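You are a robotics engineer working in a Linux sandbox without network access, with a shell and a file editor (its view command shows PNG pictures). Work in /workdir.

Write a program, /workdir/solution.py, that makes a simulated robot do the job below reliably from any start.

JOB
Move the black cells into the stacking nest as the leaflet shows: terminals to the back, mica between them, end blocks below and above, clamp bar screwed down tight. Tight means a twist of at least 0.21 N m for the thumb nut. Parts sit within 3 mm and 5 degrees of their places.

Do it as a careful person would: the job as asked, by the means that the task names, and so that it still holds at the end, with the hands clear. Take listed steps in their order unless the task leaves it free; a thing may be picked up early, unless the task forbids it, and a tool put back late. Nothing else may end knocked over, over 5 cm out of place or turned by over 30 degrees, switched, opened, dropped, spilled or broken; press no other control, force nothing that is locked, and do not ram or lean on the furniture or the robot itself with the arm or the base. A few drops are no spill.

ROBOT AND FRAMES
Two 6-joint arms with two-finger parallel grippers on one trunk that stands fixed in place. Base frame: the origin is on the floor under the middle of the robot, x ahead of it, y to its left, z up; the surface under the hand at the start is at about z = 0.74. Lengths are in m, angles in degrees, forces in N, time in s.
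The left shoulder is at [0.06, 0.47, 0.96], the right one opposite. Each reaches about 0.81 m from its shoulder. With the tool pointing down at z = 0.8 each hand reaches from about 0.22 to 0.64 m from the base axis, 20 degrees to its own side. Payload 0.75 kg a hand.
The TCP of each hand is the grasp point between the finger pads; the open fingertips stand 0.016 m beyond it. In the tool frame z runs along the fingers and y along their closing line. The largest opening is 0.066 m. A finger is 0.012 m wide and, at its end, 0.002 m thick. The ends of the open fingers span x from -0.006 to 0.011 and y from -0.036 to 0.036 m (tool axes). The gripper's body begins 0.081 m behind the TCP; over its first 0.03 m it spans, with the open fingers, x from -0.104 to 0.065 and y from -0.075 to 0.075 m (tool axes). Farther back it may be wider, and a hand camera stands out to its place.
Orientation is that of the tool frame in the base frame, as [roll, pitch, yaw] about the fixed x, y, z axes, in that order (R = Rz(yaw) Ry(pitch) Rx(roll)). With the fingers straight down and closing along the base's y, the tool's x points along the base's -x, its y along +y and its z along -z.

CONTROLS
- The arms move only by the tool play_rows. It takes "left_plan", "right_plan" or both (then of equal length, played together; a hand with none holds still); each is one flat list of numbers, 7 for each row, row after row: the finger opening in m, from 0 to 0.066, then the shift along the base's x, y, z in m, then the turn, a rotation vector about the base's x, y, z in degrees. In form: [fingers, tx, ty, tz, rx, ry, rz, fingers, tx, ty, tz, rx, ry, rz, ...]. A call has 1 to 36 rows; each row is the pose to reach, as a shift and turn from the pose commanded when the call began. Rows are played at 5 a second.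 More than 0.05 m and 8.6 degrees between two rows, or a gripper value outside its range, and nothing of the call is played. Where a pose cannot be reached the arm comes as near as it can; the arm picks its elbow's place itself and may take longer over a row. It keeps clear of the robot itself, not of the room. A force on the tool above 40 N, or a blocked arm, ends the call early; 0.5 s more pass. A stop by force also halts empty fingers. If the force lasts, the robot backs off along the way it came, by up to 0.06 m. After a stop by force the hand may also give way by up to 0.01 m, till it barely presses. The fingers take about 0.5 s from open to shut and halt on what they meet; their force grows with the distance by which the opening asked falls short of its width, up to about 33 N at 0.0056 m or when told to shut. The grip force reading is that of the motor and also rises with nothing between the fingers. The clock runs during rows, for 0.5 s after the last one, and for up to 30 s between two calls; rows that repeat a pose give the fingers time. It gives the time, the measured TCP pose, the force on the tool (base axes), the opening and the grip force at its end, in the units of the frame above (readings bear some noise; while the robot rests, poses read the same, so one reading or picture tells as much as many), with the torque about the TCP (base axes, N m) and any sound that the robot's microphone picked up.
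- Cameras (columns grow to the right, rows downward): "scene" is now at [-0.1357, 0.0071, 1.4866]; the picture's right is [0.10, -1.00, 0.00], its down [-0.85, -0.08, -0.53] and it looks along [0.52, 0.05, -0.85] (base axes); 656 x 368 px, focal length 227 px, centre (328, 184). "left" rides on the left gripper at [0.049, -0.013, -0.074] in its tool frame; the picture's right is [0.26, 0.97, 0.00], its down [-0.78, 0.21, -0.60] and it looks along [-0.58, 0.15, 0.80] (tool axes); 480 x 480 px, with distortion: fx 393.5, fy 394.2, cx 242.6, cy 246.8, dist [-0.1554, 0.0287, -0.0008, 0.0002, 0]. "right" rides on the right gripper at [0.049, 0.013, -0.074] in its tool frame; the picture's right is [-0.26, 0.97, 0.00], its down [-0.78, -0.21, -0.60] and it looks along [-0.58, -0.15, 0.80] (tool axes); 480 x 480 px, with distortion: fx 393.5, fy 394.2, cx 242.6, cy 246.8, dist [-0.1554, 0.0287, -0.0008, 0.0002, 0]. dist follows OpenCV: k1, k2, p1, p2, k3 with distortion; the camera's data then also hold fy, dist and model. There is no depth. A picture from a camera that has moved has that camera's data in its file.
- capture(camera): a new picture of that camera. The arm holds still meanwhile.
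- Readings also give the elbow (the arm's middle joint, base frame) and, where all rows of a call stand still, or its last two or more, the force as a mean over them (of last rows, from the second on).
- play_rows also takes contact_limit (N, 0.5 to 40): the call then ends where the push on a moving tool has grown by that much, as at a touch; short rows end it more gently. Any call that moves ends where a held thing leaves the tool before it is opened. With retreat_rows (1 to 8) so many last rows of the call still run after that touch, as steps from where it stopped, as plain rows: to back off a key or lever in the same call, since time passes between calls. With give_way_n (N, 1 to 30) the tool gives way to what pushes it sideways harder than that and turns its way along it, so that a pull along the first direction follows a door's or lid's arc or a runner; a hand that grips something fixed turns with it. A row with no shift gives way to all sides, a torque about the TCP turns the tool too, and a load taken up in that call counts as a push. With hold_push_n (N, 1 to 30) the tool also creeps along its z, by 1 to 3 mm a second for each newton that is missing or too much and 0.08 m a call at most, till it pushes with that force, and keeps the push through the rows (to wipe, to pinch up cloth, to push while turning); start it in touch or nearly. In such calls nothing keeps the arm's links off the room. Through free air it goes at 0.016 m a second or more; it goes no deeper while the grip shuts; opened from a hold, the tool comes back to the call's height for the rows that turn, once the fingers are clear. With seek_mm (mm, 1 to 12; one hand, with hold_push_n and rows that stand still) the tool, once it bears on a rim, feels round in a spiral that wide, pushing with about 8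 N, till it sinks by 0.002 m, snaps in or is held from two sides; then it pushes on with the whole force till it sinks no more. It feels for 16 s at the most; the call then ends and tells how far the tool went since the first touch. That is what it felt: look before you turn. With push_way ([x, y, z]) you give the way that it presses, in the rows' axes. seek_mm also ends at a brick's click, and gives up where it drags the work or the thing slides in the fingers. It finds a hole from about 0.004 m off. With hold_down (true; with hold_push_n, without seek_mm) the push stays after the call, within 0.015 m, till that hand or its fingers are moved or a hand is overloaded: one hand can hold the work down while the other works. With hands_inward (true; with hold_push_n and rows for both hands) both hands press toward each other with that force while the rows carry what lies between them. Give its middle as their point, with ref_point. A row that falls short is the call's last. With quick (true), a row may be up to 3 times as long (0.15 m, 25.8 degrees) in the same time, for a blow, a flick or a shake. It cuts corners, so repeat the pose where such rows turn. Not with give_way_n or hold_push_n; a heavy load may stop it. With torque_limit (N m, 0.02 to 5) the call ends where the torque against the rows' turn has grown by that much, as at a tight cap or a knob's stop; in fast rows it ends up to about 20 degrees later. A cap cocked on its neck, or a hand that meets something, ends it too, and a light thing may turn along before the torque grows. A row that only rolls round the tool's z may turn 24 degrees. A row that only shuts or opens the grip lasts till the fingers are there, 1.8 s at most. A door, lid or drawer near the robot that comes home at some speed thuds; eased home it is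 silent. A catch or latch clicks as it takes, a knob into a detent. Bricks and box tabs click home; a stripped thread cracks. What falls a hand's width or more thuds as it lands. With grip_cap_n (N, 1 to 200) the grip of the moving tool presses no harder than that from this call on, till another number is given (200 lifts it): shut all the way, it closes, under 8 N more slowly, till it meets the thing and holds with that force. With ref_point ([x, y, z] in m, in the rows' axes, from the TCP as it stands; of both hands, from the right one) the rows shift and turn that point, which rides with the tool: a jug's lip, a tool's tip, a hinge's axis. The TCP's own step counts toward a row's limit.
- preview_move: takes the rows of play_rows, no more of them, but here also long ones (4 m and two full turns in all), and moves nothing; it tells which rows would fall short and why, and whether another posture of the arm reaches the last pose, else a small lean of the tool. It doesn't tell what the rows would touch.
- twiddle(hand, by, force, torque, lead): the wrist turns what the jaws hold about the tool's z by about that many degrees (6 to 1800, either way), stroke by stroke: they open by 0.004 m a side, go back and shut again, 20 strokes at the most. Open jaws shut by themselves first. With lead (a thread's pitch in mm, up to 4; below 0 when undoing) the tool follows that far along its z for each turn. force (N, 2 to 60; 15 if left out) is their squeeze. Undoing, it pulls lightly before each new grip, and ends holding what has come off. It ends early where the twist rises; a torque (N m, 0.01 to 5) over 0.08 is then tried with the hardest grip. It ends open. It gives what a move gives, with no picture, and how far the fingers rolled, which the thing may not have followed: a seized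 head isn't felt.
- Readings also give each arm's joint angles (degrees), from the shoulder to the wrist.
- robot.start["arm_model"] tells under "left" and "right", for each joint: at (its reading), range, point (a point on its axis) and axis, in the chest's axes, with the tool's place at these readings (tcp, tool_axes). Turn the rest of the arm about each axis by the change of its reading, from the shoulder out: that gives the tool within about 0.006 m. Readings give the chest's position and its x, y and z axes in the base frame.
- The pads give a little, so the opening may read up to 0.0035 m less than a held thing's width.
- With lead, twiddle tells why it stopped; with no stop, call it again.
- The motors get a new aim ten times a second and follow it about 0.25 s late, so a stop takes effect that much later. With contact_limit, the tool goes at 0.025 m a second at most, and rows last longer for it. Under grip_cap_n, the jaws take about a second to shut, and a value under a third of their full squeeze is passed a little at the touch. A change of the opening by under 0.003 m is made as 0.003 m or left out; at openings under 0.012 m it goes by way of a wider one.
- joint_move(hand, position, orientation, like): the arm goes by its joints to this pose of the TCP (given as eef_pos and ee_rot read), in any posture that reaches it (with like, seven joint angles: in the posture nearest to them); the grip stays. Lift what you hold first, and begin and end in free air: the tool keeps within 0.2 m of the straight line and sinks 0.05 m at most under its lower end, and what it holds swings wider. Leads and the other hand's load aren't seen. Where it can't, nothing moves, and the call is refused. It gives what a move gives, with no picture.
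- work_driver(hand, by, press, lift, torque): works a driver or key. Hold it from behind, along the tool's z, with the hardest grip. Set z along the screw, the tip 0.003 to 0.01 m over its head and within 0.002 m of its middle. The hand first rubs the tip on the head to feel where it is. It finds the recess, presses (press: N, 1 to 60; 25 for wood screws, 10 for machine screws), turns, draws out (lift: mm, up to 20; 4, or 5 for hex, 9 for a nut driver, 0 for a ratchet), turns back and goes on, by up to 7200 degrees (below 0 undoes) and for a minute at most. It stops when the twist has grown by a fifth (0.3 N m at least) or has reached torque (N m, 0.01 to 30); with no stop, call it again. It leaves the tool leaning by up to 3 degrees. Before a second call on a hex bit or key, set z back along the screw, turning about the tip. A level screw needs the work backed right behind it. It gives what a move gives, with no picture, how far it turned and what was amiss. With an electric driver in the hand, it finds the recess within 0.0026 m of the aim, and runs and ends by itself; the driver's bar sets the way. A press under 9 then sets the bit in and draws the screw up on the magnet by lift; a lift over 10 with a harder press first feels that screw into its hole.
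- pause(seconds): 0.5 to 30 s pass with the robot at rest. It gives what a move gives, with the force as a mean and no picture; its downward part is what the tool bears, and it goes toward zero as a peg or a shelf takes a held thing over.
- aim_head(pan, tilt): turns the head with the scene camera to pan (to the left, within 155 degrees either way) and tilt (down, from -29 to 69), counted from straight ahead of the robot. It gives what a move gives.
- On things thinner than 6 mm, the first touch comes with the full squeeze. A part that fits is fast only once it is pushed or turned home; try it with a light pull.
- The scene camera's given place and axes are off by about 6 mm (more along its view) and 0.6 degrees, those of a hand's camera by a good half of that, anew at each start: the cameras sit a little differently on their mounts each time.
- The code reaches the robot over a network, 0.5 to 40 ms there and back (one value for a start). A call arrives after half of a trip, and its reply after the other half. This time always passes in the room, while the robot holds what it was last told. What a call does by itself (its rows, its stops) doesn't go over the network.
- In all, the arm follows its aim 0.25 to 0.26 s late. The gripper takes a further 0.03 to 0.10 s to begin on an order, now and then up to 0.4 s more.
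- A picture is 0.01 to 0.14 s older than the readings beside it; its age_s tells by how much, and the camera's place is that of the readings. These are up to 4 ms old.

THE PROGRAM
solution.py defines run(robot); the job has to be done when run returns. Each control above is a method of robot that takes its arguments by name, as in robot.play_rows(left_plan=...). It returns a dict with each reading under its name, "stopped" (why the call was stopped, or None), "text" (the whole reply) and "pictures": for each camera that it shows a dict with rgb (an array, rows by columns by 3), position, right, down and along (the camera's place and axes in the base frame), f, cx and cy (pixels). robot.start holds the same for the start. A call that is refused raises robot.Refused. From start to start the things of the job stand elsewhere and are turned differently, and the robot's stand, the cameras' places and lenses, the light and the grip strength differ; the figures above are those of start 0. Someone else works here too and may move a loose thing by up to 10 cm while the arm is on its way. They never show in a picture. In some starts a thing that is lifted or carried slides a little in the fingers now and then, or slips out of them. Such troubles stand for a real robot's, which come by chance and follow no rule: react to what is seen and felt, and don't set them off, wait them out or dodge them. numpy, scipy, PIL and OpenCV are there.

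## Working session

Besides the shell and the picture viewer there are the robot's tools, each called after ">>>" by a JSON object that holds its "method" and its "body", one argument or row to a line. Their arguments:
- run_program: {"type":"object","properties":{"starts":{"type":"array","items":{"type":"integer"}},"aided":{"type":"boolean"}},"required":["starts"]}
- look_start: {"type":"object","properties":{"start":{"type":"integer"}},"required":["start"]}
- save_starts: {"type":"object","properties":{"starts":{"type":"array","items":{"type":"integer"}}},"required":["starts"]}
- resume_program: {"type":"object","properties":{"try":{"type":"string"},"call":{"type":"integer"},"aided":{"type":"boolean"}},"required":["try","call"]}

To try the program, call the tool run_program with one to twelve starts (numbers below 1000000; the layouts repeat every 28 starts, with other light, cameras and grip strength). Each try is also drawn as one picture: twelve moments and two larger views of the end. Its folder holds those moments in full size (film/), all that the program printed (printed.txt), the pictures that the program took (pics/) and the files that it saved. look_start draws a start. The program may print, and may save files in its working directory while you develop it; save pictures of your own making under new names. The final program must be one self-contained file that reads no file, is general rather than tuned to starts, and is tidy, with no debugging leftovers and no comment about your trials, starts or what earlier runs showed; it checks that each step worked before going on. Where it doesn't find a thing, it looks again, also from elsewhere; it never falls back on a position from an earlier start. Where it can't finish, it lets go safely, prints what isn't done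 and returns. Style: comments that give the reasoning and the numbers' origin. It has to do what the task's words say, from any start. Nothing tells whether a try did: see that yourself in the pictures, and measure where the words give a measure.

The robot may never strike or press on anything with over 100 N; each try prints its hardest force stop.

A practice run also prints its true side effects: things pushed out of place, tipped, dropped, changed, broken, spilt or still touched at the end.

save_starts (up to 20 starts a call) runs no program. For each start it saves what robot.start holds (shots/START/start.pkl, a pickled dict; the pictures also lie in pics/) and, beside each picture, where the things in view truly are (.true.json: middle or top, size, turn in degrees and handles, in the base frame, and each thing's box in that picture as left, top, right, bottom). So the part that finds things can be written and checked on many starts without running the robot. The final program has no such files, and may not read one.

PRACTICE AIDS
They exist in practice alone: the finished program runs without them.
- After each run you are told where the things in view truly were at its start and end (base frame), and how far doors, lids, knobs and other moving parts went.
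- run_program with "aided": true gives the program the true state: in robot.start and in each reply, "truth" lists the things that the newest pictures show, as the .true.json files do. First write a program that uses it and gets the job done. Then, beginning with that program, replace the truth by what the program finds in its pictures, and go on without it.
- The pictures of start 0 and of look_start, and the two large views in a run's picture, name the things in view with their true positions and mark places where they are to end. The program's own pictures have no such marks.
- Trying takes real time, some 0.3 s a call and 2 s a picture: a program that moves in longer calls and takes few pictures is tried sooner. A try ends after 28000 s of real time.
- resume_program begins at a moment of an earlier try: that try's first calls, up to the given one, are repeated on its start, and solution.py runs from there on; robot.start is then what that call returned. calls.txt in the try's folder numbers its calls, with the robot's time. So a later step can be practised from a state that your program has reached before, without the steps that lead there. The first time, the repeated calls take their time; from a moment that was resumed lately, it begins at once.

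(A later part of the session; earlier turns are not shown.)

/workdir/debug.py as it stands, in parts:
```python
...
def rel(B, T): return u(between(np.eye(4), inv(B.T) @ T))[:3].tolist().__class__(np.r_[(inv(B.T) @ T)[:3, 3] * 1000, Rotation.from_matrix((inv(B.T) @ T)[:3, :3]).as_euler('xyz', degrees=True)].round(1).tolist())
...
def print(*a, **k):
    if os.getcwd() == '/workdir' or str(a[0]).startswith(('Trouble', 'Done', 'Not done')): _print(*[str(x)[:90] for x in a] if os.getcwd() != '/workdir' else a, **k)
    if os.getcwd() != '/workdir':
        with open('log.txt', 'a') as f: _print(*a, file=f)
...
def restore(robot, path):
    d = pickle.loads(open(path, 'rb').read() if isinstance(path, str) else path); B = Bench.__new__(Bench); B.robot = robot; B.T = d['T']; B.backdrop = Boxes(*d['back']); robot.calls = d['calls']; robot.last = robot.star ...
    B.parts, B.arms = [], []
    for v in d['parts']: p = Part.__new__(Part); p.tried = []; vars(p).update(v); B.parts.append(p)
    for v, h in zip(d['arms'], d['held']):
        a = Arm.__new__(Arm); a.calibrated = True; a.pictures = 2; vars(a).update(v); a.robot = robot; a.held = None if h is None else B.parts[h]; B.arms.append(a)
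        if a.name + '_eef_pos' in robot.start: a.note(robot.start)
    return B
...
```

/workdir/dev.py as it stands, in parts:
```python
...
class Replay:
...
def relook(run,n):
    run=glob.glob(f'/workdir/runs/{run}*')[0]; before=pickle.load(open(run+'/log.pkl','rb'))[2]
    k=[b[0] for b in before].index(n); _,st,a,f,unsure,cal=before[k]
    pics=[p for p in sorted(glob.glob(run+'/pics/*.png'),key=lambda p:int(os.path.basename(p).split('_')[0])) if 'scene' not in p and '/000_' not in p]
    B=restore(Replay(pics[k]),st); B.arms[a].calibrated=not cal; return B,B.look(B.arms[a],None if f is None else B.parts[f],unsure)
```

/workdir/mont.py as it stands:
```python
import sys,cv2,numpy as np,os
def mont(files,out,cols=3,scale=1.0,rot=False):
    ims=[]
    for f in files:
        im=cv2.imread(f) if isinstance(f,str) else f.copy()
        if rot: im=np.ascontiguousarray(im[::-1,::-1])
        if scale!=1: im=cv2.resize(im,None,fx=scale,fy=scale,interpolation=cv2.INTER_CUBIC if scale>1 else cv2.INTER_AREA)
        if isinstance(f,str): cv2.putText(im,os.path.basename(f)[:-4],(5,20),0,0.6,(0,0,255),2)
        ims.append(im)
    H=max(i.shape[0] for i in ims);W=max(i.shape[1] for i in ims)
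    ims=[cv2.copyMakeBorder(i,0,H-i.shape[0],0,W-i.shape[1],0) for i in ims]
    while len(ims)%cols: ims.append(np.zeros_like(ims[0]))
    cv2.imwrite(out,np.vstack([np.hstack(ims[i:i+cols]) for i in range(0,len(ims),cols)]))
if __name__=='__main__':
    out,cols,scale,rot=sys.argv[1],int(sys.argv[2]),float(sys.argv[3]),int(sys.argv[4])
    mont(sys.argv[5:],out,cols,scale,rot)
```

```bash
cd /workdir && python3 mont.py tmp/m1.png 3 1 0 runs/043_start148/v013.jpg runs/043_start148/v014.jpg runs/043_start148/v018.jpg runs/043_start148/v019.jpg runs/043_start148/v040.jpg runs/043_start148/v017.jpg; grep -n -A60 "INJECT 1" runs/043_start148/log.txt | grep -v -E "^[0-9]+-\s+(head|candidate|fit) " | cut -c1-190 | head -10;  awk '/INJECT 1/{f=1} f' runs/043_start148/log.txt | grep -v -E "^\s+(head|candidate|fit) " | cut -c1-170 | sed -n 10,70p
```

```text
296:    INJECT 1 cell [-0.3, 0.2, 175.4, 0.0, -0.4, -0.1]
297-Trouble: injected
314-  look81 c267 scene fix 456/547 d=[-3.1 -1.2  5.7  0.1 -0.4  0. ]
315-  look82 c269 left fix 101/127 d=[ 0.5 -0.4 -1.5 -0.1 -0.  -0. ] | 142/175 d=[ 0.3  0.2 -0.6  0.5  0.3  0.2]
316-  look83 c271 left fix 206/235 d=[ 0.2  0.4 -0.6 -0.  -0.1 -0.1] | 129/131 d=[-1.2  0.  -0.7  0.3  1.6  0.3]
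317-  look84 c273 left fix 0/0 d=[ 0.4 -0.   0.8 -0.  -0.2  0. ] | 21/34 d=[ 0.1 -0.4 -0.1  0.4  0.3 -0.1]
318-  look85 c275 left fix 587/698 d=[-0.5  0.2  0.3  0.2  0.1 -0. ] | 23/30 d=[-0.7 -0.2  0.1 -0.1  0.1 -0. ]
319-  look86 c277 left fix 500/593 d=[-0.3  0.3  0.4  0.   0.  -0.1] | 37/101 d=[ 4.  -5.8  0.5  0.2 -0.8  1.1]
320-  look87 c280 right fix 531/678 d=[ 0.1 -0.2  0.2  0.   0.   0. ] | 32/86 d=[ 8.6  5.7 -0.  -0.3  1.5  1.4]
321-    not confirmed cell [0.0, 0.0, 41.0, -0.2, 0.2, 0.0]
    not confirmed cell [0.0, 0.0, 41.0, -0.2, 0.2, 0.0]
  look88 c282 right fix 383/509 d=[-0.2 -0.2 -0.1 -0.1 -0.1 -0. ] | 95/95 d=[-0.6  0.3 -0.2  0.4  0.5  0.1]
  look89 c284 scene fix 454/536 d=[-3.7 -1.1  5.9  0.  -0.4  0.1]
  look90 c286 left fix 269/295 d=[ 0.  -0.4  0.6  0.  -0.   0. ]
  look91 c288 left fix 104/122 d=[ 0.1  0.5  0.   0.  -0.1 -0.1]
  look92 c290 left fix 198/215 d=[-0.3  0.5 -0.6  0.1 -0.1 -0.1]
  look93 c292 left fix 151/187 d=[ 0.  -0.4 -0.8 -0.1 -0.1  0.1] | 106/122 d=[ 5.   1.6 -1.7 -0.5  3.7 -0.4]
    missing []
CHECKPOINT 1 call 292 t=699.0,677.8 cpu=137
  look94 c294 left fix 394/463 d=[-0.1  0.2  1.4  0.1 -0.1 -0. ] | 190/207 d=[ 0.1 -1.2 -1.2 -0.  -0.4  0.4]
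    take cell left lean24.0 tilt0.0 yaw0.0 x2.0 al-42.0 d-4.0 off [ 0.1  0.4 33.2  3.1  1.3  0.4]
  look95 c297 left fix 340/386 d=[ 0.  -0.2 -0.6 -0.1  0.  -0. ] | 197/239 d=[ 0.2 -0.3 -0.4 -0.1  0.4 -0.1]
    take cell left lean24.0 tilt0.0 yaw0.0 x2.0 al-42.0 d-4.0 off [ 0.7  0.4 19.4  0.1  0.3  0.1]
    at grip [ 1.3 -0.9  0.5 -0.2 -0.3 -0.1] touch False F[-2.0, 0.5, 0.9] T[0.01, -0.03, 0.0] 
    opening 0.0555 33.5
  look96 c302 left fix 257/298 d=[-0.2 -0.   0.2 -0.  -0.   0. ] | 180/255 d=[ 0.3 -2.   0.1  1.1 -0.1 -0.7]
    held lean24.1 tilt-1.3 yaw-0.2 x1.9 al-43.0 d-3.3 at [81.0, 206.9, 51.9, -0.2, 1.8, -0.5] 0.0555
    to seat 0.2 [0. 0. 0. 0. 0.] fall 1
  look97 c304 left fix 104/118 d=[-0.6  0.4  0.2  0.1  0.1 -0.1] | 184/253 d=[ 0.1 -0.1 -0.2 -0.   0.1  0.1]
    held lean24.2 tilt-1.2 yaw-0.1 x2.0 al-43.2 d-3.4 at [-2.6, 0.6, 171.6, 0.7, 0.2, -0.2] 0.0555
  look98 c308 left fix 112/134 d=[-0.3 -0.1  0.2  0.  -0.1  0. ] | 180/243 d=[ 0.   0.   0.  -0.1 -0.   0.1]
    held lean24.2 tilt-1.1 yaw-0.0 x2.0 al-43.2 d-3.4 at [-2.0, 1.4, 158.7, 0.3, 0.3, 0.1] 0.0555
  look99 c310 left fix 122/129 d=[-0.1 -0.   0.   0.  -0.  -0. ] | 182/252 d=[-0.   0.   0.  -0.1 -0.   0.1]
    held lean24.1 tilt-1.0 yaw-0.0 x2.1 al-43.2 d-3.4 at [-0.6, -0.3, 162.4, 0.3, 0.2, -0.3] 0.0555
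      lower [-0.8 -0.9  2.1 -0.2 -0.1 -0.5] F[0.3, -0.9, -0.5] T[0.07, 0.02, -0.13] 
  look100 c312 left fix 178/194 d=[ 0.2  0.3 -0.8 -0.1  0.1  0.1] | 163/225 d=[ 0.  -0.  -0.1 -0.   0.  -0. ]
    held lean24.2 tilt-1.0 yaw-0.0 x2.1 al-43.2 d-3.5 at [-0.6, -0.7, 144.9, -0.2, 0.0, -0.4] 0.0555
    entered 13 15 [-0.5 -0.7  1.4 -0.2  0.  -0.4]
      lower [ 1.  -0.3  4.1 -0.1 -0.4 -0.3] F[1.5, 0.2, 1.9] T[-0.06, 0.1, -0.18] 
    STOP F[-0.7, 1.1, 0.9] T[0.05, 0.06, -0.05] stopped in row 7 (left hand): the force on the tool passed its limit at 44 N (the readings are from after the stop); the c
    caught
  look101 c319 left fix 98/111 d=[-0.5 -0.2  0.   0.   0.  -0. ] | 205/251 d=[ 0.2  0.6 -4.2 -0.1  1.7  0.1]
    held lean25.8 tilt-0.9 yaw0.0 x1.6 al-45.3 d-6.0 at [-0.4, 1.9, 166.8, 1.9, -0.1, -0.1] 0.0555
    to seat 0.2 [0. 0. 0. 0. 0.] fall 5
  look102 c323 left fix 82/96 d=[ 0.2 -0.1  0.1  0.  -0.1 -0. ] | 198/253 d=[ 0.1 -0.  -0.1 -0.1 -0.  -0. ]
    held lean25.8 tilt-0.8 yaw-0.0 x1.6 al-45.4 d-6.0 at [0.3, -0.8, 164.5, -0.0, -0.0, -0.2] 0.0555
      lower [-0.2 -0.1  1.9 -0.2  0.1  0. ] F[1.2, -1.9, -0.2] T[0.04, 0.03, 0.03] 
  look103 c325 left fix 145/158 d=[ 0.2 -0.2 -0.3 -0.1 -0.1 -0. ] | 176/225 d=[ 0.   0.  -0.  -0.1 -0.   0. ]
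    held lean25.8 tilt-0.8 yaw-0.0 x1.6 al-45.4 d-6.1 at [-0.1, -0.4, 145.1, -0.2, -0.0, -0.0] 0.0555
    entered 13 15 [-0.1 -0.4  1.7 -0.2 -0.  -0. ]
      lower [0.  0.4 2.8 0.  0.1 0.1] F[-1.2, 2.3, 2.7] T[0.07, 0.09, -0.03] 
    caught
  look104 c331 left fix 59/71 d=[-0.4  0.  -0.2  0.   0.1  0. ] | 188/236 d=[ 3.6 -1.3 -0.9  0.8 -5.9 -0.3]
    held lean27.9 tilt-0.8 yaw0.1 x1.6 al-48.1 d-9.9 at [-0.9, 2.2, 167.9, 2.3, 0.4, 0.0] 0.0555
    to seat 0.5 [0. 0. 0. 0. 0.] fall 9
  look105 c334 left fix 49/71 d=[-0.1 -0.1  0.3 -0.   0.   0. ] | 168/214 d=[ 0. -0.  0. -0.  0.  0.]
    held lean27.9 tilt-0.7 yaw0.1 x1.6 al-48.1 d-9.8 at [-0.3, 0.0, 163.5, -0.1, 0.1, -0.1] 0.0555
      lower [ 0.2 -0.8 -1.9  0.3  0.1 -0.1] F[0.6, -1.0, 0.2] T[-0.03, 0.05, -0.04] 
  look106 c336 left fix 93/115 d=[ 0.2  0.  -0.3 -0.  -0.  -0. ] | 160/224 d=[ 0.  -0.  -0.1  0.   0.   0. ]
    held lean27.9 tilt-0.7 yaw0.2 x1.6 al-48.2 d-9.9 at [0.1, -0.9, 141.5, 0.3, 0.1, -0.1] 0.0555
    entered 16 15 [ 0.1 -0.9 -1.8  0.2  0.1 -0.1]
      lower [ 0.3  0.3  3.3 -0.2  0.2  0.3] F[1.1, -0.7, 4.6] T[0.33, 0.15, -0.04] 
    STOP F[-2.8, 2.8, 4.8] T[0.07, 0.12, -0.07] stopped in row 7 (left hand): the force on the tool passed its limit at 48 N (the readings are from after the stop); the c
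    caught
  look107 c342 left fix 49/73 d=[-0.3 -0.   0.1  0.   0.1 -0. ] | 204/250 d=[-0.9 -0.1 -2.6 -0.1  2.2 -0.1]
    held lean30.1 tilt-0.7 yaw0.1 x1.6 al-49.0 d-10.7 at [-0.8, 0.1, 168.5, 2.1, -0.1, 0.2] 0.0555
    to seat 0.8 [0. 0. 0. 0. 0.] fall 9
  look108 c345 left fix 56/84 d=[ 0.1 -0.2  0.4 -0.  -0.1 -0. ] | 192/252 d=[-0.  0.  0. -0.  0. -0.]
    held lean30.1 tilt-0.7 yaw0.0 x1.6 al-49.0 d-10.7 at [-0.1, -0.6, 164.6, -0.2, -0.0, 0.1] 0.0555
      lower [-0.1 -0.5  0.9 -0.3  0.1  0.1] F[0.8, -1.4, -0.1] T[-0.03, 0.11, 0.01] 
  look109 c347 left fix 50/75 d=[ 0.1  0.3  0.5  0.  -0.  -0. ] | 174/214 d=[-0.2  0.   0.1 -0.4  0.1  0.2]
```

View /workdir/tmp/m1.png

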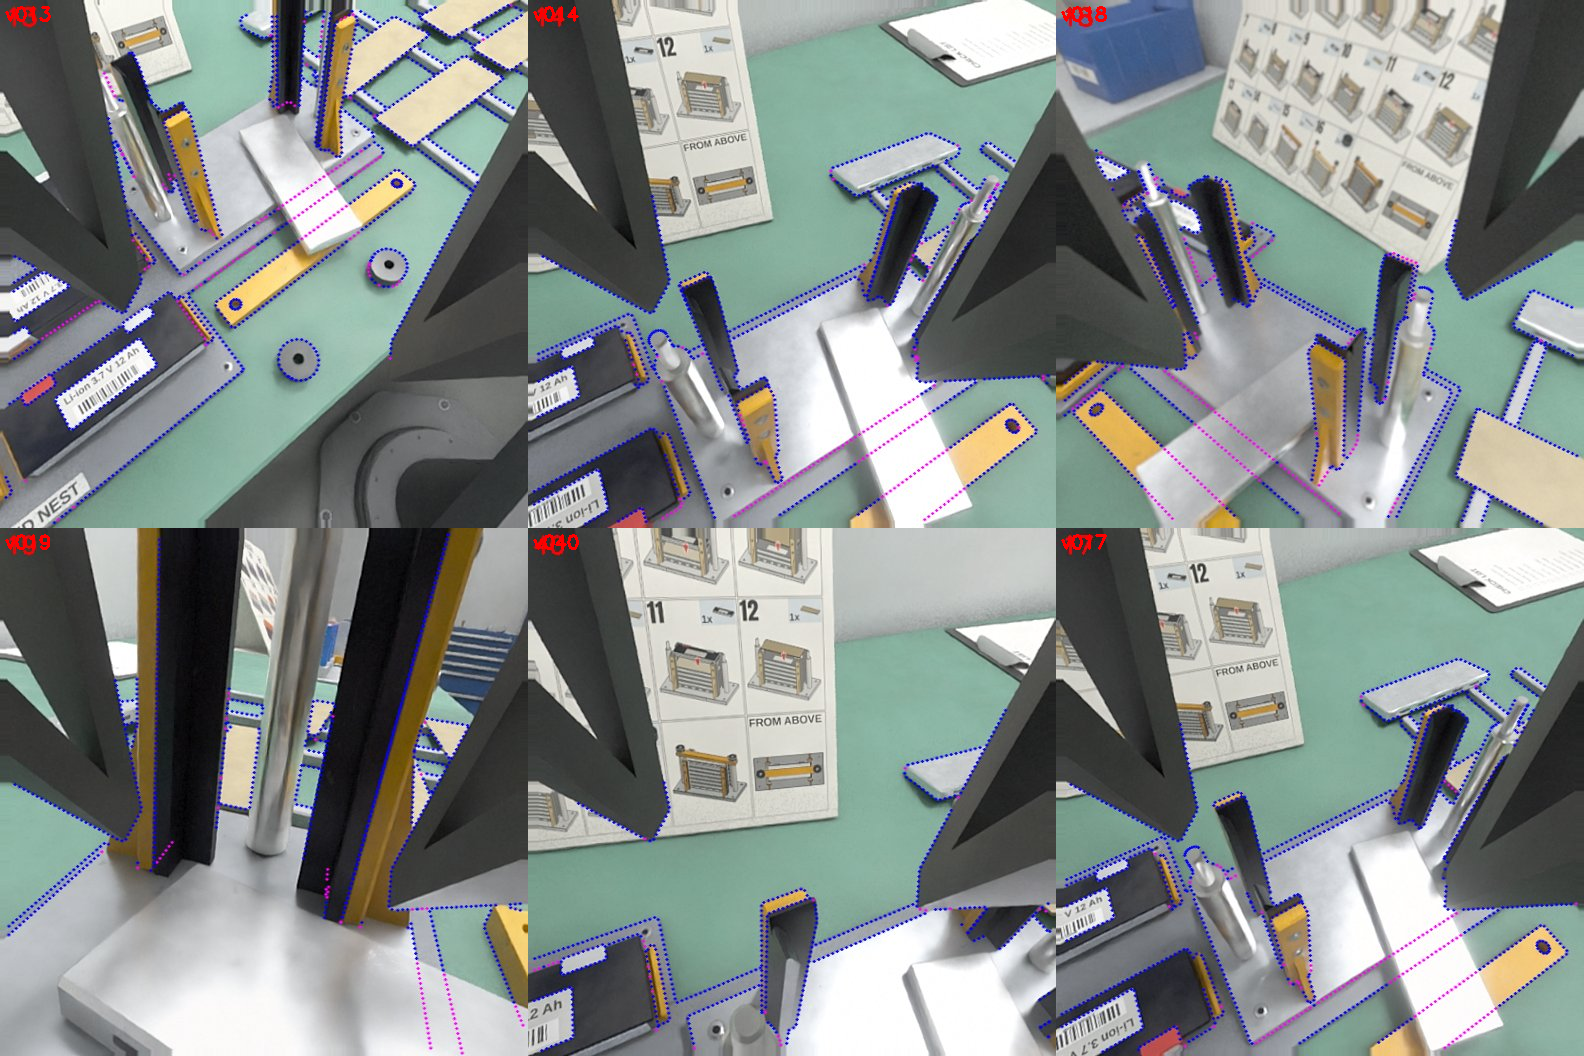

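```bash
cd /workdir && cat src/b_vision.py
```

```text
# ---------------------------------------------------------------------------
# Seeing: the known shapes are drawn into a picture and moved until their
# outlines lie on the picture's edges.
# ---------------------------------------------------------------------------
# Colour of each stuff as (log brightness, red against green, green against
# blue), see Picture.colour, and how much its brightness varies with the gloss.
STUFFS = {
    "unknown": ((5.0, 0.0, 0.0), 9.0),
    "green": ((4.94, -0.90, 0.18), 0.20),
    "orange": ((5.04, 0.95, 1.60), 0.30),
    "bore": ((4.20, 0.95, 1.60), 0.20),
    "tan": ((5.25, 0.42, 0.36), 0.20),
    "black": ((3.95, 0.00, 0.00), 0.35),
    "finger": ((3.85, 0.00, 0.05), 0.20),
    "grey": ((4.80, 0.00, -0.06), 0.15),
    "metal": ((5.25, 0.00, -0.05), 0.30),
    "white": ((5.45, 0.00, 0.00), 0.15),
    "red": ((4.85, 2.90, 0.00), 0.25),
}
STUFF = {name: i for i, name in enumerate(STUFFS)}
COLOUR = np.array([c for c, _ in STUFFS.values()])
COLOUR_SD = np.array([(sd, 0.15 + sd * (sd > 1), 0.15 + sd * (sd > 1)) for _, sd in STUFFS.values()])


class Solid:
    """The convex hull of some points, of one stuff."""

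    def __init__(self, points, stuff, outline=True):
        self.points = np.array(points, float)
        self.stuff = STUFF[stuff]
        self.outline = outline          # False: it only hides what is behind it
        hull = ConvexHull(self.points)
        _, first, face = np.unique(np.round(hull.equations, 5) + 0.0, axis=0, return_index=True,
                                   return_inverse=True)
        self.planes = hull.equations[first]
        edges = [(*np.delete(corners, k), face[i], face[j])
                 for i, corners in enumerate(hull.simplices)
                 for k, j in enumerate(hull.neighbors[i]) if i < j and face[i] != face[j]]
        self.edges = np.array(edges)


def box(x, y, z, stuff, outline=True):
    """A box from ranges in mm."""
    return Solid(np.array(list(itertools.product(x, y, z))) * MM, stuff, outline)


def cylinder(x, y, radius, z, stuff, outline=True, sides=24):
    """An upright cylinder, in mm."""
    a = np.arange(sides) * 2 * np.pi / sides
    return Solid([(MM * (x + radius * np.cos(t)), MM * (y + radius * np.sin(t)), MM * h) for t in a for h in z],
                 stuff, outline)


class Thing:
    """Solids at a pose. With a spread the pose is fitted, else it is taken as known.

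    The pose of a thing that rides with the camera is in the tool's frame."""

    def __init__(self, solids, T, sd=None, rides=False):
        self.solids, self.T, self.sd, self.rides = solids, T, sd, rides
        self.expected = T
        self.seen = self.matched = 0    # outline points in view, and those found on an edge
        self.sd_left = sd

    @property
    def share(self):
        """The share of its outline that was found; a few points alone count for little."""
        return self.matched / (self.seen + 5)


class Picture:
    """A camera's picture, freed of its distortion."""

    def __init__(self, data):
        rgb = np.ascontiguousarray(data["rgb"])
        self.f, self.centre = data["f"], np.array([data["cx"], data["cy"]], float)
        self.valid = np.ones(rgb.shape[:2], bool)
        if "dist" in data:
            rim = 24                    # px that the corners move out
            K = np.array([[self.f, 0, data["cx"]], [0, data["fy"], data["cy"]], [0, 0, 1]])
            self.centre += rim
            flat = np.array([[self.f, 0, self.centre[0]], [0, self.f, self.centre[1]], [0, 0, 1]])
            size = (rgb.shape[1] + 2 * rim, rgb.shape[0] + 2 * rim)
            mx, my = cv2.initUndistortRectifyMap(K, np.array(data["dist"], float), None, flat, size, cv2.CV_32FC1)
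            self.valid = (mx > 1) & (my > 1) & (mx < rgb.shape[1] - 2) & (my < rgb.shape[0] - 2)
            rgb = cv2.remap(rgb, mx, my, cv2.INTER_CUBIC, borderMode=cv2.BORDER_REPLICATE)
        self.rgb = rgb.astype(np.float32)
        self.size = np.array(rgb.shape[1::-1])
        R, G, B = cv2.split(cv2.GaussianBlur(self.rgb, (0, 0), 0.7))
        self.colour = cv2.merge([np.log((R + G + B) / 3 + 25), 6 * (R - G) / (R + G + 40), 3 * (G - B) / (G + B + 40)])
        u, _, vt = np.linalg.svd(np.array([data["right"], data["down"], data["along"]], float).T)
        self.T = pose(data["position"], u @ vt)
        # Reaches are given for a hand's camera; the head's shows the bench about four times as coarsely.
        self.scale = 1.0 if "dist" in data else 0.25

    def stuffs(self):
        """The likeliest stuff at each pixel. The bench's green tells the light's strength and cast."""
        green = (self.colour[..., 1] < -0.45) & (abs(self.colour[..., 2] - 0.2) < 0.4) & (self.colour[..., 0] > 4.3)
        light = np.median(self.colour[green], 0) - COLOUR[STUFF["green"]] if green.sum() > 500 else 0
        plain = np.array([STUFF[name] for name in ("green", "orange", "tan", "black", "grey", "metal", "red")])
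        return plain[np.argmin([(((self.colour - light - COLOUR[s]) / COLOUR_SD[s]) ** 2).sum(-1) for s in plain], 0)]

    def pixel(self, X):
        return X[..., :2] / np.maximum(X[..., 2:], 1e-3) * self.f + self.centre

    def ray(self, uv):
        uv = np.asarray(uv, float)
        return np.concatenate([(uv - self.centre) / self.f, np.ones(uv.shape[:-1] + (1,))], -1)

    def inside(self, uv):
        i = np.clip(np.round(uv), 0, self.size - 1).astype(int)
        return ((uv > 1) & (uv < self.size - 2)).all(-1) & self.valid[i[..., 1], i[..., 0]]


def pick(image, uv):
    """The image's values at rows of points."""
    return cv2.remap(image, np.asarray(uv, np.float32), None, cv2.INTER_LINEAR, borderMode=cv2.BORDER_REPLICATE)


class View:
    """Things before a camera.

    tool is the pose that carries the camera, doubt its covariance, mount the camera's pose on it."""

    NEAR = 0.02                         # nothing is drawn nearer to the camera than this

    def __init__(self, picture, things, tool, mount, doubt):
        self.picture, self.things, self.tool, self.mount, self.doubt = picture, things, tool, mount, doubt
        self.expected = tool

    def relative(self, thing):
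        return inv(self.mount) @ (thing.T if thing.rides else inv(self.tool) @ thing.T)

    def cast(self, uv):
        """Depth, stuff and thing (-1 for none) that the rays through these pixels meet first."""
        rays = self.picture.ray(uv)
        depth, stuff, owner = np.full(len(uv), 9.0), np.zeros(len(uv), int), np.full(len(uv), -1)
        for n, thing in enumerate(self.things):
            T = self.relative(thing)
            eye = inv(T)[:3, 3]
            for solid in thing.solids:
                X = apply(T, solid.points)
                if X[:, 2].max() < self.NEAR:
                    continue
                some = np.arange(len(uv))
                if X[:, 2].min() > 0.002:
                    corners = self.picture.pixel(X)
                    lo, hi = corners.min(0), corners.max(0)
                    some = np.flatnonzero((uv[:, 0] > lo[0]) & (uv[:, 0] < hi[0])
                                          & (uv[:, 1] > lo[1]) & (uv[:, 1] < hi[1]))
                    if not len(some):
                        continue
                rate = rays[some] @ (T[:3, :3] @ solid.planes[:, :3].T) + 1e-12
                t = -(solid.planes[:, :3] @ eye + solid.planes[:, 3]) / rate
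                enter, leave = np.where(rate < 0, t, 0).max(1), np.where(rate > 0, t, 9).min(1)
                hit = (enter < leave) & (enter < depth[some])
                depth[some[hit]], stuff[some[hit]], owner[some[hit]] = enter[hit], solid.stuff, n
        return depth, stuff, owner

    def outlines(self, step=5.0, only=None):
        """Points every step px along the visible borders between stuffs that differ clearly."""
        pic, ends, who = self.picture, [], []
        step, clear = max(step * pic.scale, 2), max(2.5 * pic.scale, 1.5)
        for n, thing in enumerate(self.things):
            if only not in (None, thing):
                continue
            T = self.relative(thing)
            eye = inv(T)[:3, 3]
            for solid in thing.solids:
                if solid.outline:
                    facing = solid.planes[:, :3] @ eye + solid.planes[:, 3] > 0
                    e = np.flatnonzero(facing[solid.edges[:, 2]] | facing[solid.edges[:, 3]])
                    ends.append(apply(T, solid.points)[solid.edges[e, :2]])
                    who.append(np.full(len(e), n))
        ends, who = np.concatenate(ends), np.concatenate(who)
        # Cut each edge to the part that is in view.
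        lo, hi = np.zeros(len(ends)), np.ones(len(ends))
        left, right = pic.ray([[0, 0], pic.size])
        for normal, offset in (((0, 0, 1), self.NEAR), ((1, 0, -left[0]), 0), ((-1, 0, right[0]), 0),
                               ((0, 1, -left[1]), 0), ((0, -1, right[1]), 0)):
            a, b = (ends @ np.array(normal, float) - offset).T
            t = a / (a - b + 1e-12)
            lo, hi = np.where(a < 0, np.maximum(lo, np.where(b < 0, 2, t)), lo), np.where(b < 0, np.minimum(hi, t), hi)
        keep = lo < hi
        ends, who, lo, hi = ends[keep], who[keep], lo[keep, None], hi[keep, None]
        A, B = (ends[:, 0] + t * (ends[:, 1] - ends[:, 0]) for t in (lo, hi))
        along = pic.pixel(B) - pic.pixel(A)
        length = np.linalg.norm(along, axis=1) + 1e-9
        count = (length / step + 0.6).astype(int)
        i = np.repeat(np.arange(len(A)), count)
        s = (np.arange(len(i)) - np.repeat(np.cumsum(count) - count, count) + 0.5) / count[i]
        t = (s / B[i, 2] / (s / B[i, 2] + (1 - s) / A[i, 2]))[:, None]
        X, who = A[i] + t * (B[i] - A[i]), who[i]
        uv, normal = pic.pixel(X), (along[:, ::-1] * (1, -1) / length[:, None])[i]
        # A border counts where this edge makes it and both stuffs reach on for some pixels.
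        offsets = np.array([0.15, -0.15, clear, -clear])[:, None, None]
        depth, stuff, owner = (v.reshape(4, -1) for v in self.cast((uv + offsets * normal).reshape(-1, 2)))
        nearest = depth[:2].min(0)
        mean, var = COLOUR[stuff[0]] - COLOUR[stuff[1]], COLOUR_SD[stuff[0]] ** 2 + COLOUR_SD[stuff[1]] ** 2
        # Where a part shows against the room, a close picture itself tells which change of colour to look for.
        bare = np.array([thing.sd is not None for thing in self.things])[who] & (stuff[:2] == STUFF["unknown"]).any(0)
        if pic.scale == 1 and bare.any():
            sides = pick(pic.colour, uv[bare, None] + np.array([[5], [-5]]) * normal[bare, None])
            mean[bare], var[bare] = sides[:, 0] - sides[:, 1], 0.17 ** 2
        contrast = (mean ** 2 / var).sum(1)
        mine = np.where(depth[0] < depth[1], owner[0], owner[1]) == who
        good = ((abs(nearest - X[:, 2]) < 15 * MM) & mine & (stuff[0] == stuff[2]) & (stuff[1] == stuff[3])
                & (contrast > 1.5) & pic.inside(uv + 3 * normal) & pic.inside(uv - 3 * normal))
        poses = np.array([inv(self.relative(thing)) for thing in self.things])[who[good]]
        run = np.einsum("nij,nj->ni", poses[:, :3, :3], (B - A)[i[good]])
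        return {"local": np.einsum("nij,nj->ni", poses[:, :3, :3], X[good]) + poses[:, :3, 3],
                "thing": who[good], "uv": uv[good], "normal": normal[good],
                "crosswise": abs(run[:, 1]) < 0.9 * np.linalg.norm(run, axis=1),
                "probe": (mean / var / np.maximum(contrast, 1e-9)[:, None])[good]}

    def find_edges(self, marks, reach):
        """For each outline point: where across it the expected change of colour is, and how sure that is."""
        pic = self.picture
        s = np.arange(-reach - 3, reach + 3.1)
        line = marks["uv"][:, None] + s[:, None] * marks["normal"][:, None]
        level = np.einsum("nsc,nc->ns", pick(pic.colour, line), marks["probe"])
        jump = (level[:, 5:-1] - level[:, 1:-5] + 2 * (level[:, 4:-2] - level[:, 2:-4])) / 2.4
        peak = np.ones(jump.shape, bool)
        peak[:, 1:] &= jump[:, 1:] >= jump[:, :-1]
        peak[:, :-1] &= jump[:, :-1] >= jump[:, 1:]
        merit = np.minimum(jump, 0.9) * np.exp(-0.5 * (s[3:-3] / (0.9 * reach)) ** 2) * peak * pic.inside(line[:, 3:-3])
        best = merit.argmax(1)
        sure = np.clip((jump[np.arange(len(best)), best] - 0.08) / 0.35, 0, 1) * (merit.max(1) > 0)
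        # To a fraction of a pixel: the share of either side's colour on a short line across the edge.
        across = s[3:-3][best][:, None] + np.linspace(-2.5, 2.5, 11)
        rgb = pick(pic.rgb, marks["uv"][:, None] + across[..., None] * marks["normal"][:, None])
        slope = np.einsum("nsc,nc->ns", np.diff(rgb, axis=1), rgb[:, -1] - rgb[:, 0])
        slope = np.maximum(slope - 0.3 * slope.max(1, keepdims=True), 0) + 1e-9
        found = (slope * (across[:, 1:] - 0.25)).sum(1) / slope.sum(1)
        return marks["uv"] + found[:, None] * marks["normal"], sure

    def residuals(self, marks, target, free):
        """Distances (px) of the outline points from their edges, and their slopes by all free poses."""
        res, J = np.zeros(len(target)), np.zeros((len(target), 6 + 6 * len(free)))
        for n in np.unique(marks["thing"]):
            thing, m = self.things[n], marks["thing"] == n
            camera = self.mount if thing.rides else self.tool @ self.mount
            P = apply(thing.T, marks["local"][m])
            X, normal = apply(inv(camera), P), marks["normal"][m]
            res[m] = ((self.picture.pixel(X) - target[m]) * normal).sum(1)
            g = np.c_[normal, -(normal * X[:, :2]).sum(1) / X[:, 2]] * (self.picture.f / X[:, 2:]) @ camera[:3, :3].T
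            if not thing.rides:
                J[m, :6] = -np.c_[g, np.cross(P - self.tool[:3, 3], g)]
            if n in free:
                k = 6 + 6 * free.index(n)
                J[m, k:k + 6] = np.c_[g, np.cross(P - thing.T[:3, 3], g)]
        return res, J

    def fit(self, only=None):
        """Move the tool and the free things, or only one thing, until the outlines lie on the edges."""
        free = [n for n, thing in enumerate(self.things) if thing.sd is not None and only in (None, thing)]
        H = prior = block_diag(np.linalg.inv(self.doubt), *(np.diag(self.things[n].sd ** -2.0) for n in free))
        first = 6 if only else 0
        for reach in np.maximum(np.round(self.picture.scale * np.array([14, 9, 6, 4, 3])), 2):
            marks = self.outlines(only=only)
            if not len(marks["uv"]):
                break
            target, sure = self.find_edges(marks, reach)
            for scale in (0.6 * reach, 0.35 * reach, 0.25 * reach):
                res, J = self.residuals(marks, target, free)
                # Neighbouring points err together, so each counts as if it were good to 1.5 px only.
                weight = sure / (1 + (res / scale) ** 2) ** 2 / max(1.5, 0.4 * reach) ** 2
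                off = np.concatenate([between(self.expected, self.tool)]
                                     + [between(self.things[n].expected, self.things[n].T) for n in free])
                H = J.T @ (weight[:, None] * J) + prior
                step = np.zeros(len(H))
                step[first:] = -np.linalg.solve(H[first:, first:], (J.T @ (weight * res) + prior @ off)[first:])
                self.tool = nudged(self.tool, step[:6])
                for k, n in enumerate(free):
                    self.things[n].T = nudged(self.things[n].T, step[6 + 6 * k:12 + 6 * k])
            on_edge = (abs(self.residuals(marks, target, free)[0]) < 1.5) & (sure > 0.15)
            for n, thing in enumerate(self.things):
                if only in (None, thing):
                    thing.seen, thing.matched = (marks["thing"] == n).sum(), on_edge[marks["thing"] == n].sum()
        covariance = np.linalg.inv(H)
        self.doubt_left = covariance[:6, :6]
        for k, n in enumerate(free):
            self.things[n].sd_left = np.sqrt(np.diag(covariance))[6 + 6 * k:12 + 6 * k]
        return self

    def merit(self, thing):
        """What speaks for a thing's pose: the outline points on an edge less the others, also of what it hides or bares."""
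        marks = self.outlines()
        if not len(marks["uv"]):
            return 0
        target, sure = self.find_edges(marks, max(round(4 * self.picture.scale), 2))
        near = np.where(marks["thing"] == self.things.index(thing), 1.5, max(3 * self.picture.scale, 1.5))
        return np.where((np.linalg.norm(target - marks["uv"], axis=1) < near) & (sure > 0.15), 1, -1).sum()

    def ends_fit(self, n, T):
        """With thing n at this pose: the points of its crosswise outlines that are near an edge, less the others."""
        thing = self.things[n]
        self.things[n] = Thing(thing.solids, T, rides=thing.rides)
        marks = self.outlines(only=self.things[n])
        self.things[n] = thing
        if not marks["crosswise"].any():
            return 0
        sure = self.find_edges(marks, max(round(4 * self.picture.scale), 2))[1]
        return np.where(sure > 0.3, 1, -1)[marks["crosswise"]].sum()

    def best_shift(self, marks, reach, rolls, width):
        """The roll (degrees) and shift (px) in the picture that lay the outline points best on their edges."""
        soft = cv2.GaussianBlur(self.picture.colour, (0, 0), 0.5 * width)
        line = np.arange(-int(reach / width), int(reach / width) + 0.1) * width
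        shifts = np.stack(np.meshgrid(line, line), -1).reshape(-1, 2)
        middle = marks["uv"].mean(0)
        best = (-np.inf, 0.0, np.zeros(2), middle)
        for roll in rolls:
            uv = (marks["uv"] - middle) @ turn("z", roll)[:2, :2].T + middle
            uv = uv[:, None] + shifts
            side = width * marks["normal"][:, None]
            jump = np.einsum("nsc,nc->ns", pick(soft, uv + side) - pick(soft, uv - side), marks["probe"])
            merit = np.clip(jump, -0.3, 0.7).mean(0) - 0.03 * (shifts ** 2).sum(1) / reach ** 2
            if merit.max() > best[0]:
                best = (merit.max(), roll, shifts[merit.argmax()], middle)
        return best

    def search(self, reach, rolls=(0,), thing=None, width=3.0):
        """A coarse search that brings the tool, or else one thing, near enough for fit."""
        marks = self.outlines(10.0 if thing is None else 5.0, thing)
        index = [n for n, other in enumerate(self.things) if (other is thing if thing else not other.rides)]
        chosen = np.flatnonzero(np.isin(marks["thing"], index))
        if len(chosen) < 8:
            return 0.0
        marks = {key: value[chosen[::1 + len(chosen) // 400]] for key, value in marks.items()}
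        merit, roll, move, middle = self.best_shift(marks, reach * self.picture.scale, rolls, max(width * self.picture.scale, 1.2))
        target = (marks["uv"] - middle) @ turn("z", roll)[:2, :2].T + middle + move
        free, prior = (index, np.diag(thing.sd ** -2.0)) if thing else ([], np.linalg.inv(self.doubt))
        for _ in range(3):
            parts = [self.residuals({**marks, "normal": np.tile(axis, (len(target), 1))}, target, free)
                     for axis in np.eye(2)]
            res, J = np.concatenate([p[0] for p in parts]), np.concatenate([p[1] for p in parts])[:, -6:]
            off = between(thing.expected, thing.T) if thing else between(self.expected, self.tool)
            weight = 1 / len(target)
            step = -np.linalg.solve(weight * J.T @ J + prior, weight * J.T @ res + prior @ off)
            if thing:
                thing.T = nudged(thing.T, step)
            else:
                self.tool = nudged(self.tool, step)
        return merit
```

```bash
cd /workdir && python3 mont.py tmp/m1.png 2 1 0 runs/043_start148/v086.jpg runs/043_start148/v087.jpg; grep -n -E "fit .*\[-?[0-9]\.[0-9], -?[0-9]\.[0-9]," runs/043_start148/log.txt | head -8 | cut -c1-150; awk '/INJECT 1/{f=1} f' runs/043_start148/log.txt | grep -v -E "^\s+(head|candidate|fit) " | cut -c1-170 | sed -n '/didn.t get to its/,$p' | head -32
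```

```text
689:        fit 60 139 [-3.0, -2.9, 40.7, -0.0, -0.8, 175.7]
900:        fit 54 138 [-3.0, -3.0, 40.6, -0.1, -0.9, 175.8]
1107:        fit 55 133 [-2.8, 0.2, 40.7, -0.1, -0.9, 175.7]
1418:        fit 54 140 [-2.9, -2.7, 40.6, -0.1, -1.0, 175.8]
1502:        fit 53 139 [-2.9, -3.1, 40.7, 0.0, -1.0, 175.8]
Trouble: the cell didn't get to its seat
  look163 c536 scene fix 458/552 d=[-3.2 -1.1  5.3  0.1 -0.4  0. ]
  look164 c538 left fix 108/135 d=[ 0.5 -0.7 -1.4 -0.1 -0.1 -0.1] | 146/173 d=[ 0.2 -0.2 -0.6  0.2  0.5 -0.1]
  look165 c540 left fix 185/216 d=[-0.1  0.  -0.7 -0.1 -0.1 -0.1] | 127/129 d=[-0.7 -0.2 -0.1  0.2  1.5  0.5]
  look166 c542 left fix 0/0 d=[ 0.1 -0.2  0.5 -0.1 -0.1  0. ] | 21/29 d=[ 0.6 -0.1 -0.   0.8  0.3 -0.1]
  look167 c544 left fix 477/525 d=[ 0.3 -0.2  0.1  0.1  0.1 -0.1] | 133/134 d=[-0.3  1.8 -0.  -0.6  1.3 -0.2]
  look168 c546 left fix 577/707 d=[-0.2 -0.  -0.3  0.1  0.1 -0.1] | 132/156 d=[ 0.7  0.2 -0.9 -0.4 -3.7 -0.1]
  look169 c549 right fix 235/329 d=[ 0.1  0.1 -0.3 -0.  -0.   0.1] | 94/94 d=[ 0.2 -0.  -0.4  0.1  1.4  0.2]
  look170 c551 right fix 141/189 d=[ 0.5 -0.1 -0.5 -0.  -0.1 -0.1] | 95/96 d=[ 0.   0.4 -0.4 -0.   0.4 -0.2]
    missing []
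CHECKPOINT 1 call 551 t=1104.5,1112.0 cpu=225
  look171 c554 left fix 72/83 d=[ 0.6  0.7  0.9 -0.3  0.1  0. ] | 214/244 d=[-0.1  1.4 -1.6  0.2 -0.1 -0.3]
Trouble: a cell isn't where it was
  look172 c558 scene fix 452/543 d=[-2.5 -1.9  6.5  0.1 -0.3  0. ]
  look173 c560 left fix 88/117 d=[-0.1  0.2  1.1  0.1 -0.  -0.1] | 142/172 d=[-0.4  0.8  0.6  0.3  0.  -0.1]
  look174 c562 left fix 112/145 d=[ 0.3 -0.3 -1.2 -0.1 -0.1  0. ] | 45/95 d=[-6.6 -2.6 -0.6  0.4  1.7  1.4]
    not confirmed cell [-7.2, 380.3, 23.7, -0.2, 1.2, -0.2]
  look175 c564 left fix 0/0 d=[-0.2 -0.2  0.  -0.1  0.   0. ] | 20/29 d=[ 0.9 -0.  -0.   1.  -0.1 -0.6]
  look176 c566 left fix 529/651 d=[-0.2  0.2  0.2  0.2  0.1 -0.1] | 22/29 d=[-0.7 -0.1 -0.  -0.2 -0.1 -0. ]
  look177 c569 right fix 248/319 d=[-0.3  0.1 -1.3 -0.1  0.   0.2] | 90/90 d=[-0.2  0.1 -1.1 -0.5  1.8  0.1]
  look178 c571 right fix 142/189 d=[ 0.5  0.   0.5 -0.  -0.  -0.1] | 94/95 d=[-0.  -0.1 -0.4  0.2  0.6  0.1]
  look179 c573 scene fix 455/552 d=[-2.6 -1.7  6.3  0.1 -0.3  0. ]
  look180 c575 left fix 133/172 d=[ 0.7 -0.2 -1.  -0.  -0.2  0. ] | 130/132 d=[ 1.2  0.8 -0.3  0.   1.5  0.1]
  look181 c577 left fix 290/320 d=[-0.  -0.   0.4  0.1  0.1 -0.1]
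  look182 c580 right fix 0/0 d=[-0.1 -5.3 -0.9 -1.   0.  -0.2] | 16/74 d=[-0.7 13.7  0.1 -0.3  0.3 -2.1]
    not confirmed cell [352.1, -426.1, 5.9, 0.7, -0.7, -92.0]
  look183 c583 left fix 140/159 d=[-0.   0.2  0.2  0.  -0.   0. ]
  look184 c585 left fix 261/277 d=[ 0.1  0.2 -0.   0.1 -0.  -0.1]
  look185 c587 left fix 148/183 d=[ 0.5 -0.4 -1.1 -0.  -0.1  0. ] | 96/114 d=[ 5.   1.6 -1.7 -0.7  3.1 -0.2]
    missing []
CHECKPOINT 1 call 587 t=1204.4,1191.8 cpu=248
  look186 c589 left fix 82/88 d=[ 0.2  0.5  0.8 -0.2  0.1  0. ] | 213/242 d=[-0.6  1.3 -1.6  0.2 -0.1 -0. ]
```

View /workdir/tmp/m1.png

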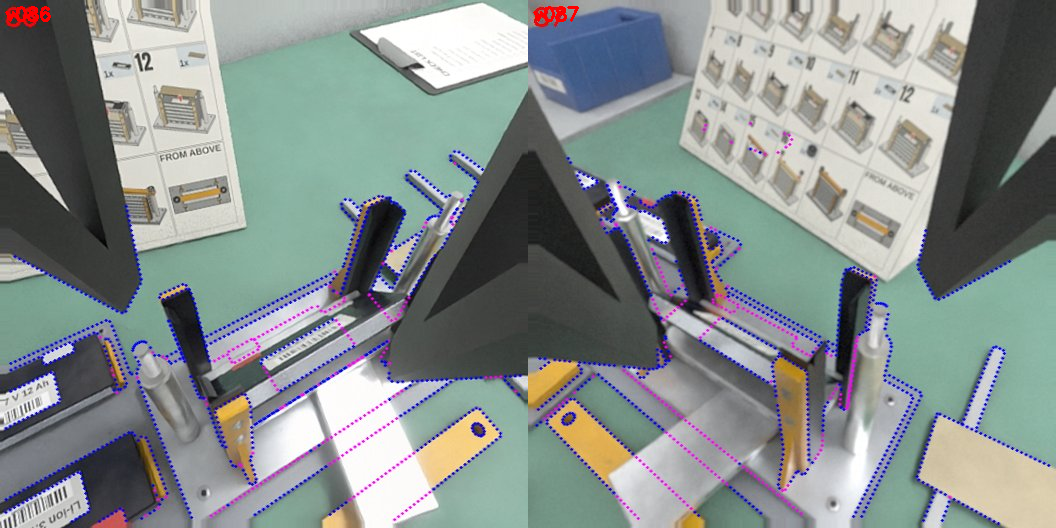

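```bash
cd /workdir && python3 - <<'EOF'
from dev import *
for ck in (292,551,587):
    B=restore(Replay(None),f'runs/043_start148/ck{ck}.pkl'); print(ck)
    for p in B.parts:
        if p.kind in('cell','block'): print('  ',p.kind,rel(B,p.T),p.placed,p.seen,round(p.share,2))
B,v=relook('043_start148',171)
for p in B.parts: print(p.kind,rel(B,p.T),p.seen,round(p.share,2))
EOF
python3 mont.py tmp/m1.png 3 1 0 runs/043_start148/v093.jpg runs/043_start148/v171.jpg runs/043_start148/v174.jpg
```

```text
292
   cell [-96.8, 380.0, 22.5, 0.1, 1.6, -0.3] False 184 0.91
   cell [-7.5, 380.5, 23.4, 0.5, 1.7, 0.1] False 0 0.0
   cell [83.0, 207.1, 23.0, 0.2, 1.0, -0.1] False 9 0.57
   cell [-7.5, 207.5, 22.8, -0.3, -2.4, -180.0] False 52 0.68
   cell [82.8, 380.0, 22.3, -0.4, -0.8, -179.7] False 148 0.9
   block [341.7, 292.3, 5.9, 0.4, 0.3, -1.0] False 26 0.26
   block [0.1, -0.1, 28.0, -0.2, 0.2, 0.1] True 0 0.0
   cell [-11.3, 381.5, 36.0, 0.2, 5.4, 0.3] False 122 0.83
551
   cell [-97.2, 379.9, 22.6, 0.1, 1.9, 0.1] False 0 0.0
   cell [-7.6, 379.8, 22.9, 0.2, 2.2, 0.1] False 0 0.0
   cell [-97.6, 208.5, 22.8, -0.5, 1.8, 0.7] False 0 0.0
   cell [-7.6, 207.1, 22.7, -0.3, -2.5, -179.8] False 0 0.0
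   cell [83.1, 379.8, 22.8, -0.1, -0.0, -179.8] False 0 0.0
   block [342.3, 292.2, 6.0, 0.8, 0.3, -1.1] False 0 0.0
   block [0.1, -0.1, 28.0, -0.2, 0.2, 0.1] True 0 0.0
   cell [-14.3, 380.9, 36.6, 1.2, 5.2, 0.9] False 0 0.0
587
   cell [-96.8, 379.9, 22.8, -0.0, 0.3, -0.3] False 205 0.91
   cell [-97.3, 208.2, 22.2, -0.2, 1.4, 0.4] False 49 0.7
   cell [-7.1, 207.0, 22.6, 0.0, -1.5, 179.9] False 51 0.68
   cell [82.3, 380.1, 23.0, -0.3, -2.2, -179.8] False 149 0.9
   block [343.2, 292.2, 6.0, 1.0, -0.1, -1.8] False 28 0.18
   block [0.1, -0.1, 28.0, -0.2, 0.2, 0.1] True 0 0.0
   cell [-7.3, 380.6, 23.3, 0.3, 1.2, 0.1] False 7 0.58
   cell [-11.0, 381.3, 35.9, -0.4, 4.4, -0.1] False 114 0.81
  look0 c553 left fix 10/314 d=[-0.1  1.5 -1.   0.5  0.1 -0. ] | 0/0 d=[0. 0. 0. 0. 0. 0.]
cell [-97.2, 379.9, 22.6, 0.1, 1.9, 0.1] 0 0.0
cell [-7.6, 379.8, 22.9, 0.2, 2.2, 0.1] 0 0.0
cell [-97.6, 208.5, 22.8, -0.5, 1.8, 0.7] 0 0.0
cell [-7.6, 207.1, 22.7, -0.3, -2.5, -179.8] 0 0.0
cell [83.1, 379.8, 22.8, -0.1, -0.0, -179.8] 0 0.0
mica [39.3, -213.1, 11.1, 0.3, 1.4, 5.3] 81 0.0
mica [-141.5, -386.7, 11.1, 0.0, 0.4, 0.2] 0 0.0
mica [-58.8, -215.2, 11.6, 0.2, 1.4, 0.7] 74 0.05
mica [21.2, -379.3, 11.2, 0.1, -1.4, 177.5] 0 0.0
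mica [-55.3, -380.4, 11.2, -0.2, -1.5, 179.2] 0 0.0
bar [-106.3, -0.2, 5.1, -0.5, -3.7, 0.0] 75 0.12
nut [-174.2, 86.2, 9.0, -0.3, 0.4, -0.1] 0 0.0
nut [-163.0, -25.9, 8.9, -1.7, -1.3, 1.6] 0 0.0
block [342.3, 292.2, 6.0, 0.8, 0.3, -1.1] 0 0.0
block [0.1, -0.1, 28.0, -0.2, 0.2, 0.1] 5 0.0
cell [-14.3, 380.9, 36.6, 1.2, 5.2, 0.9] 0 0.0
```

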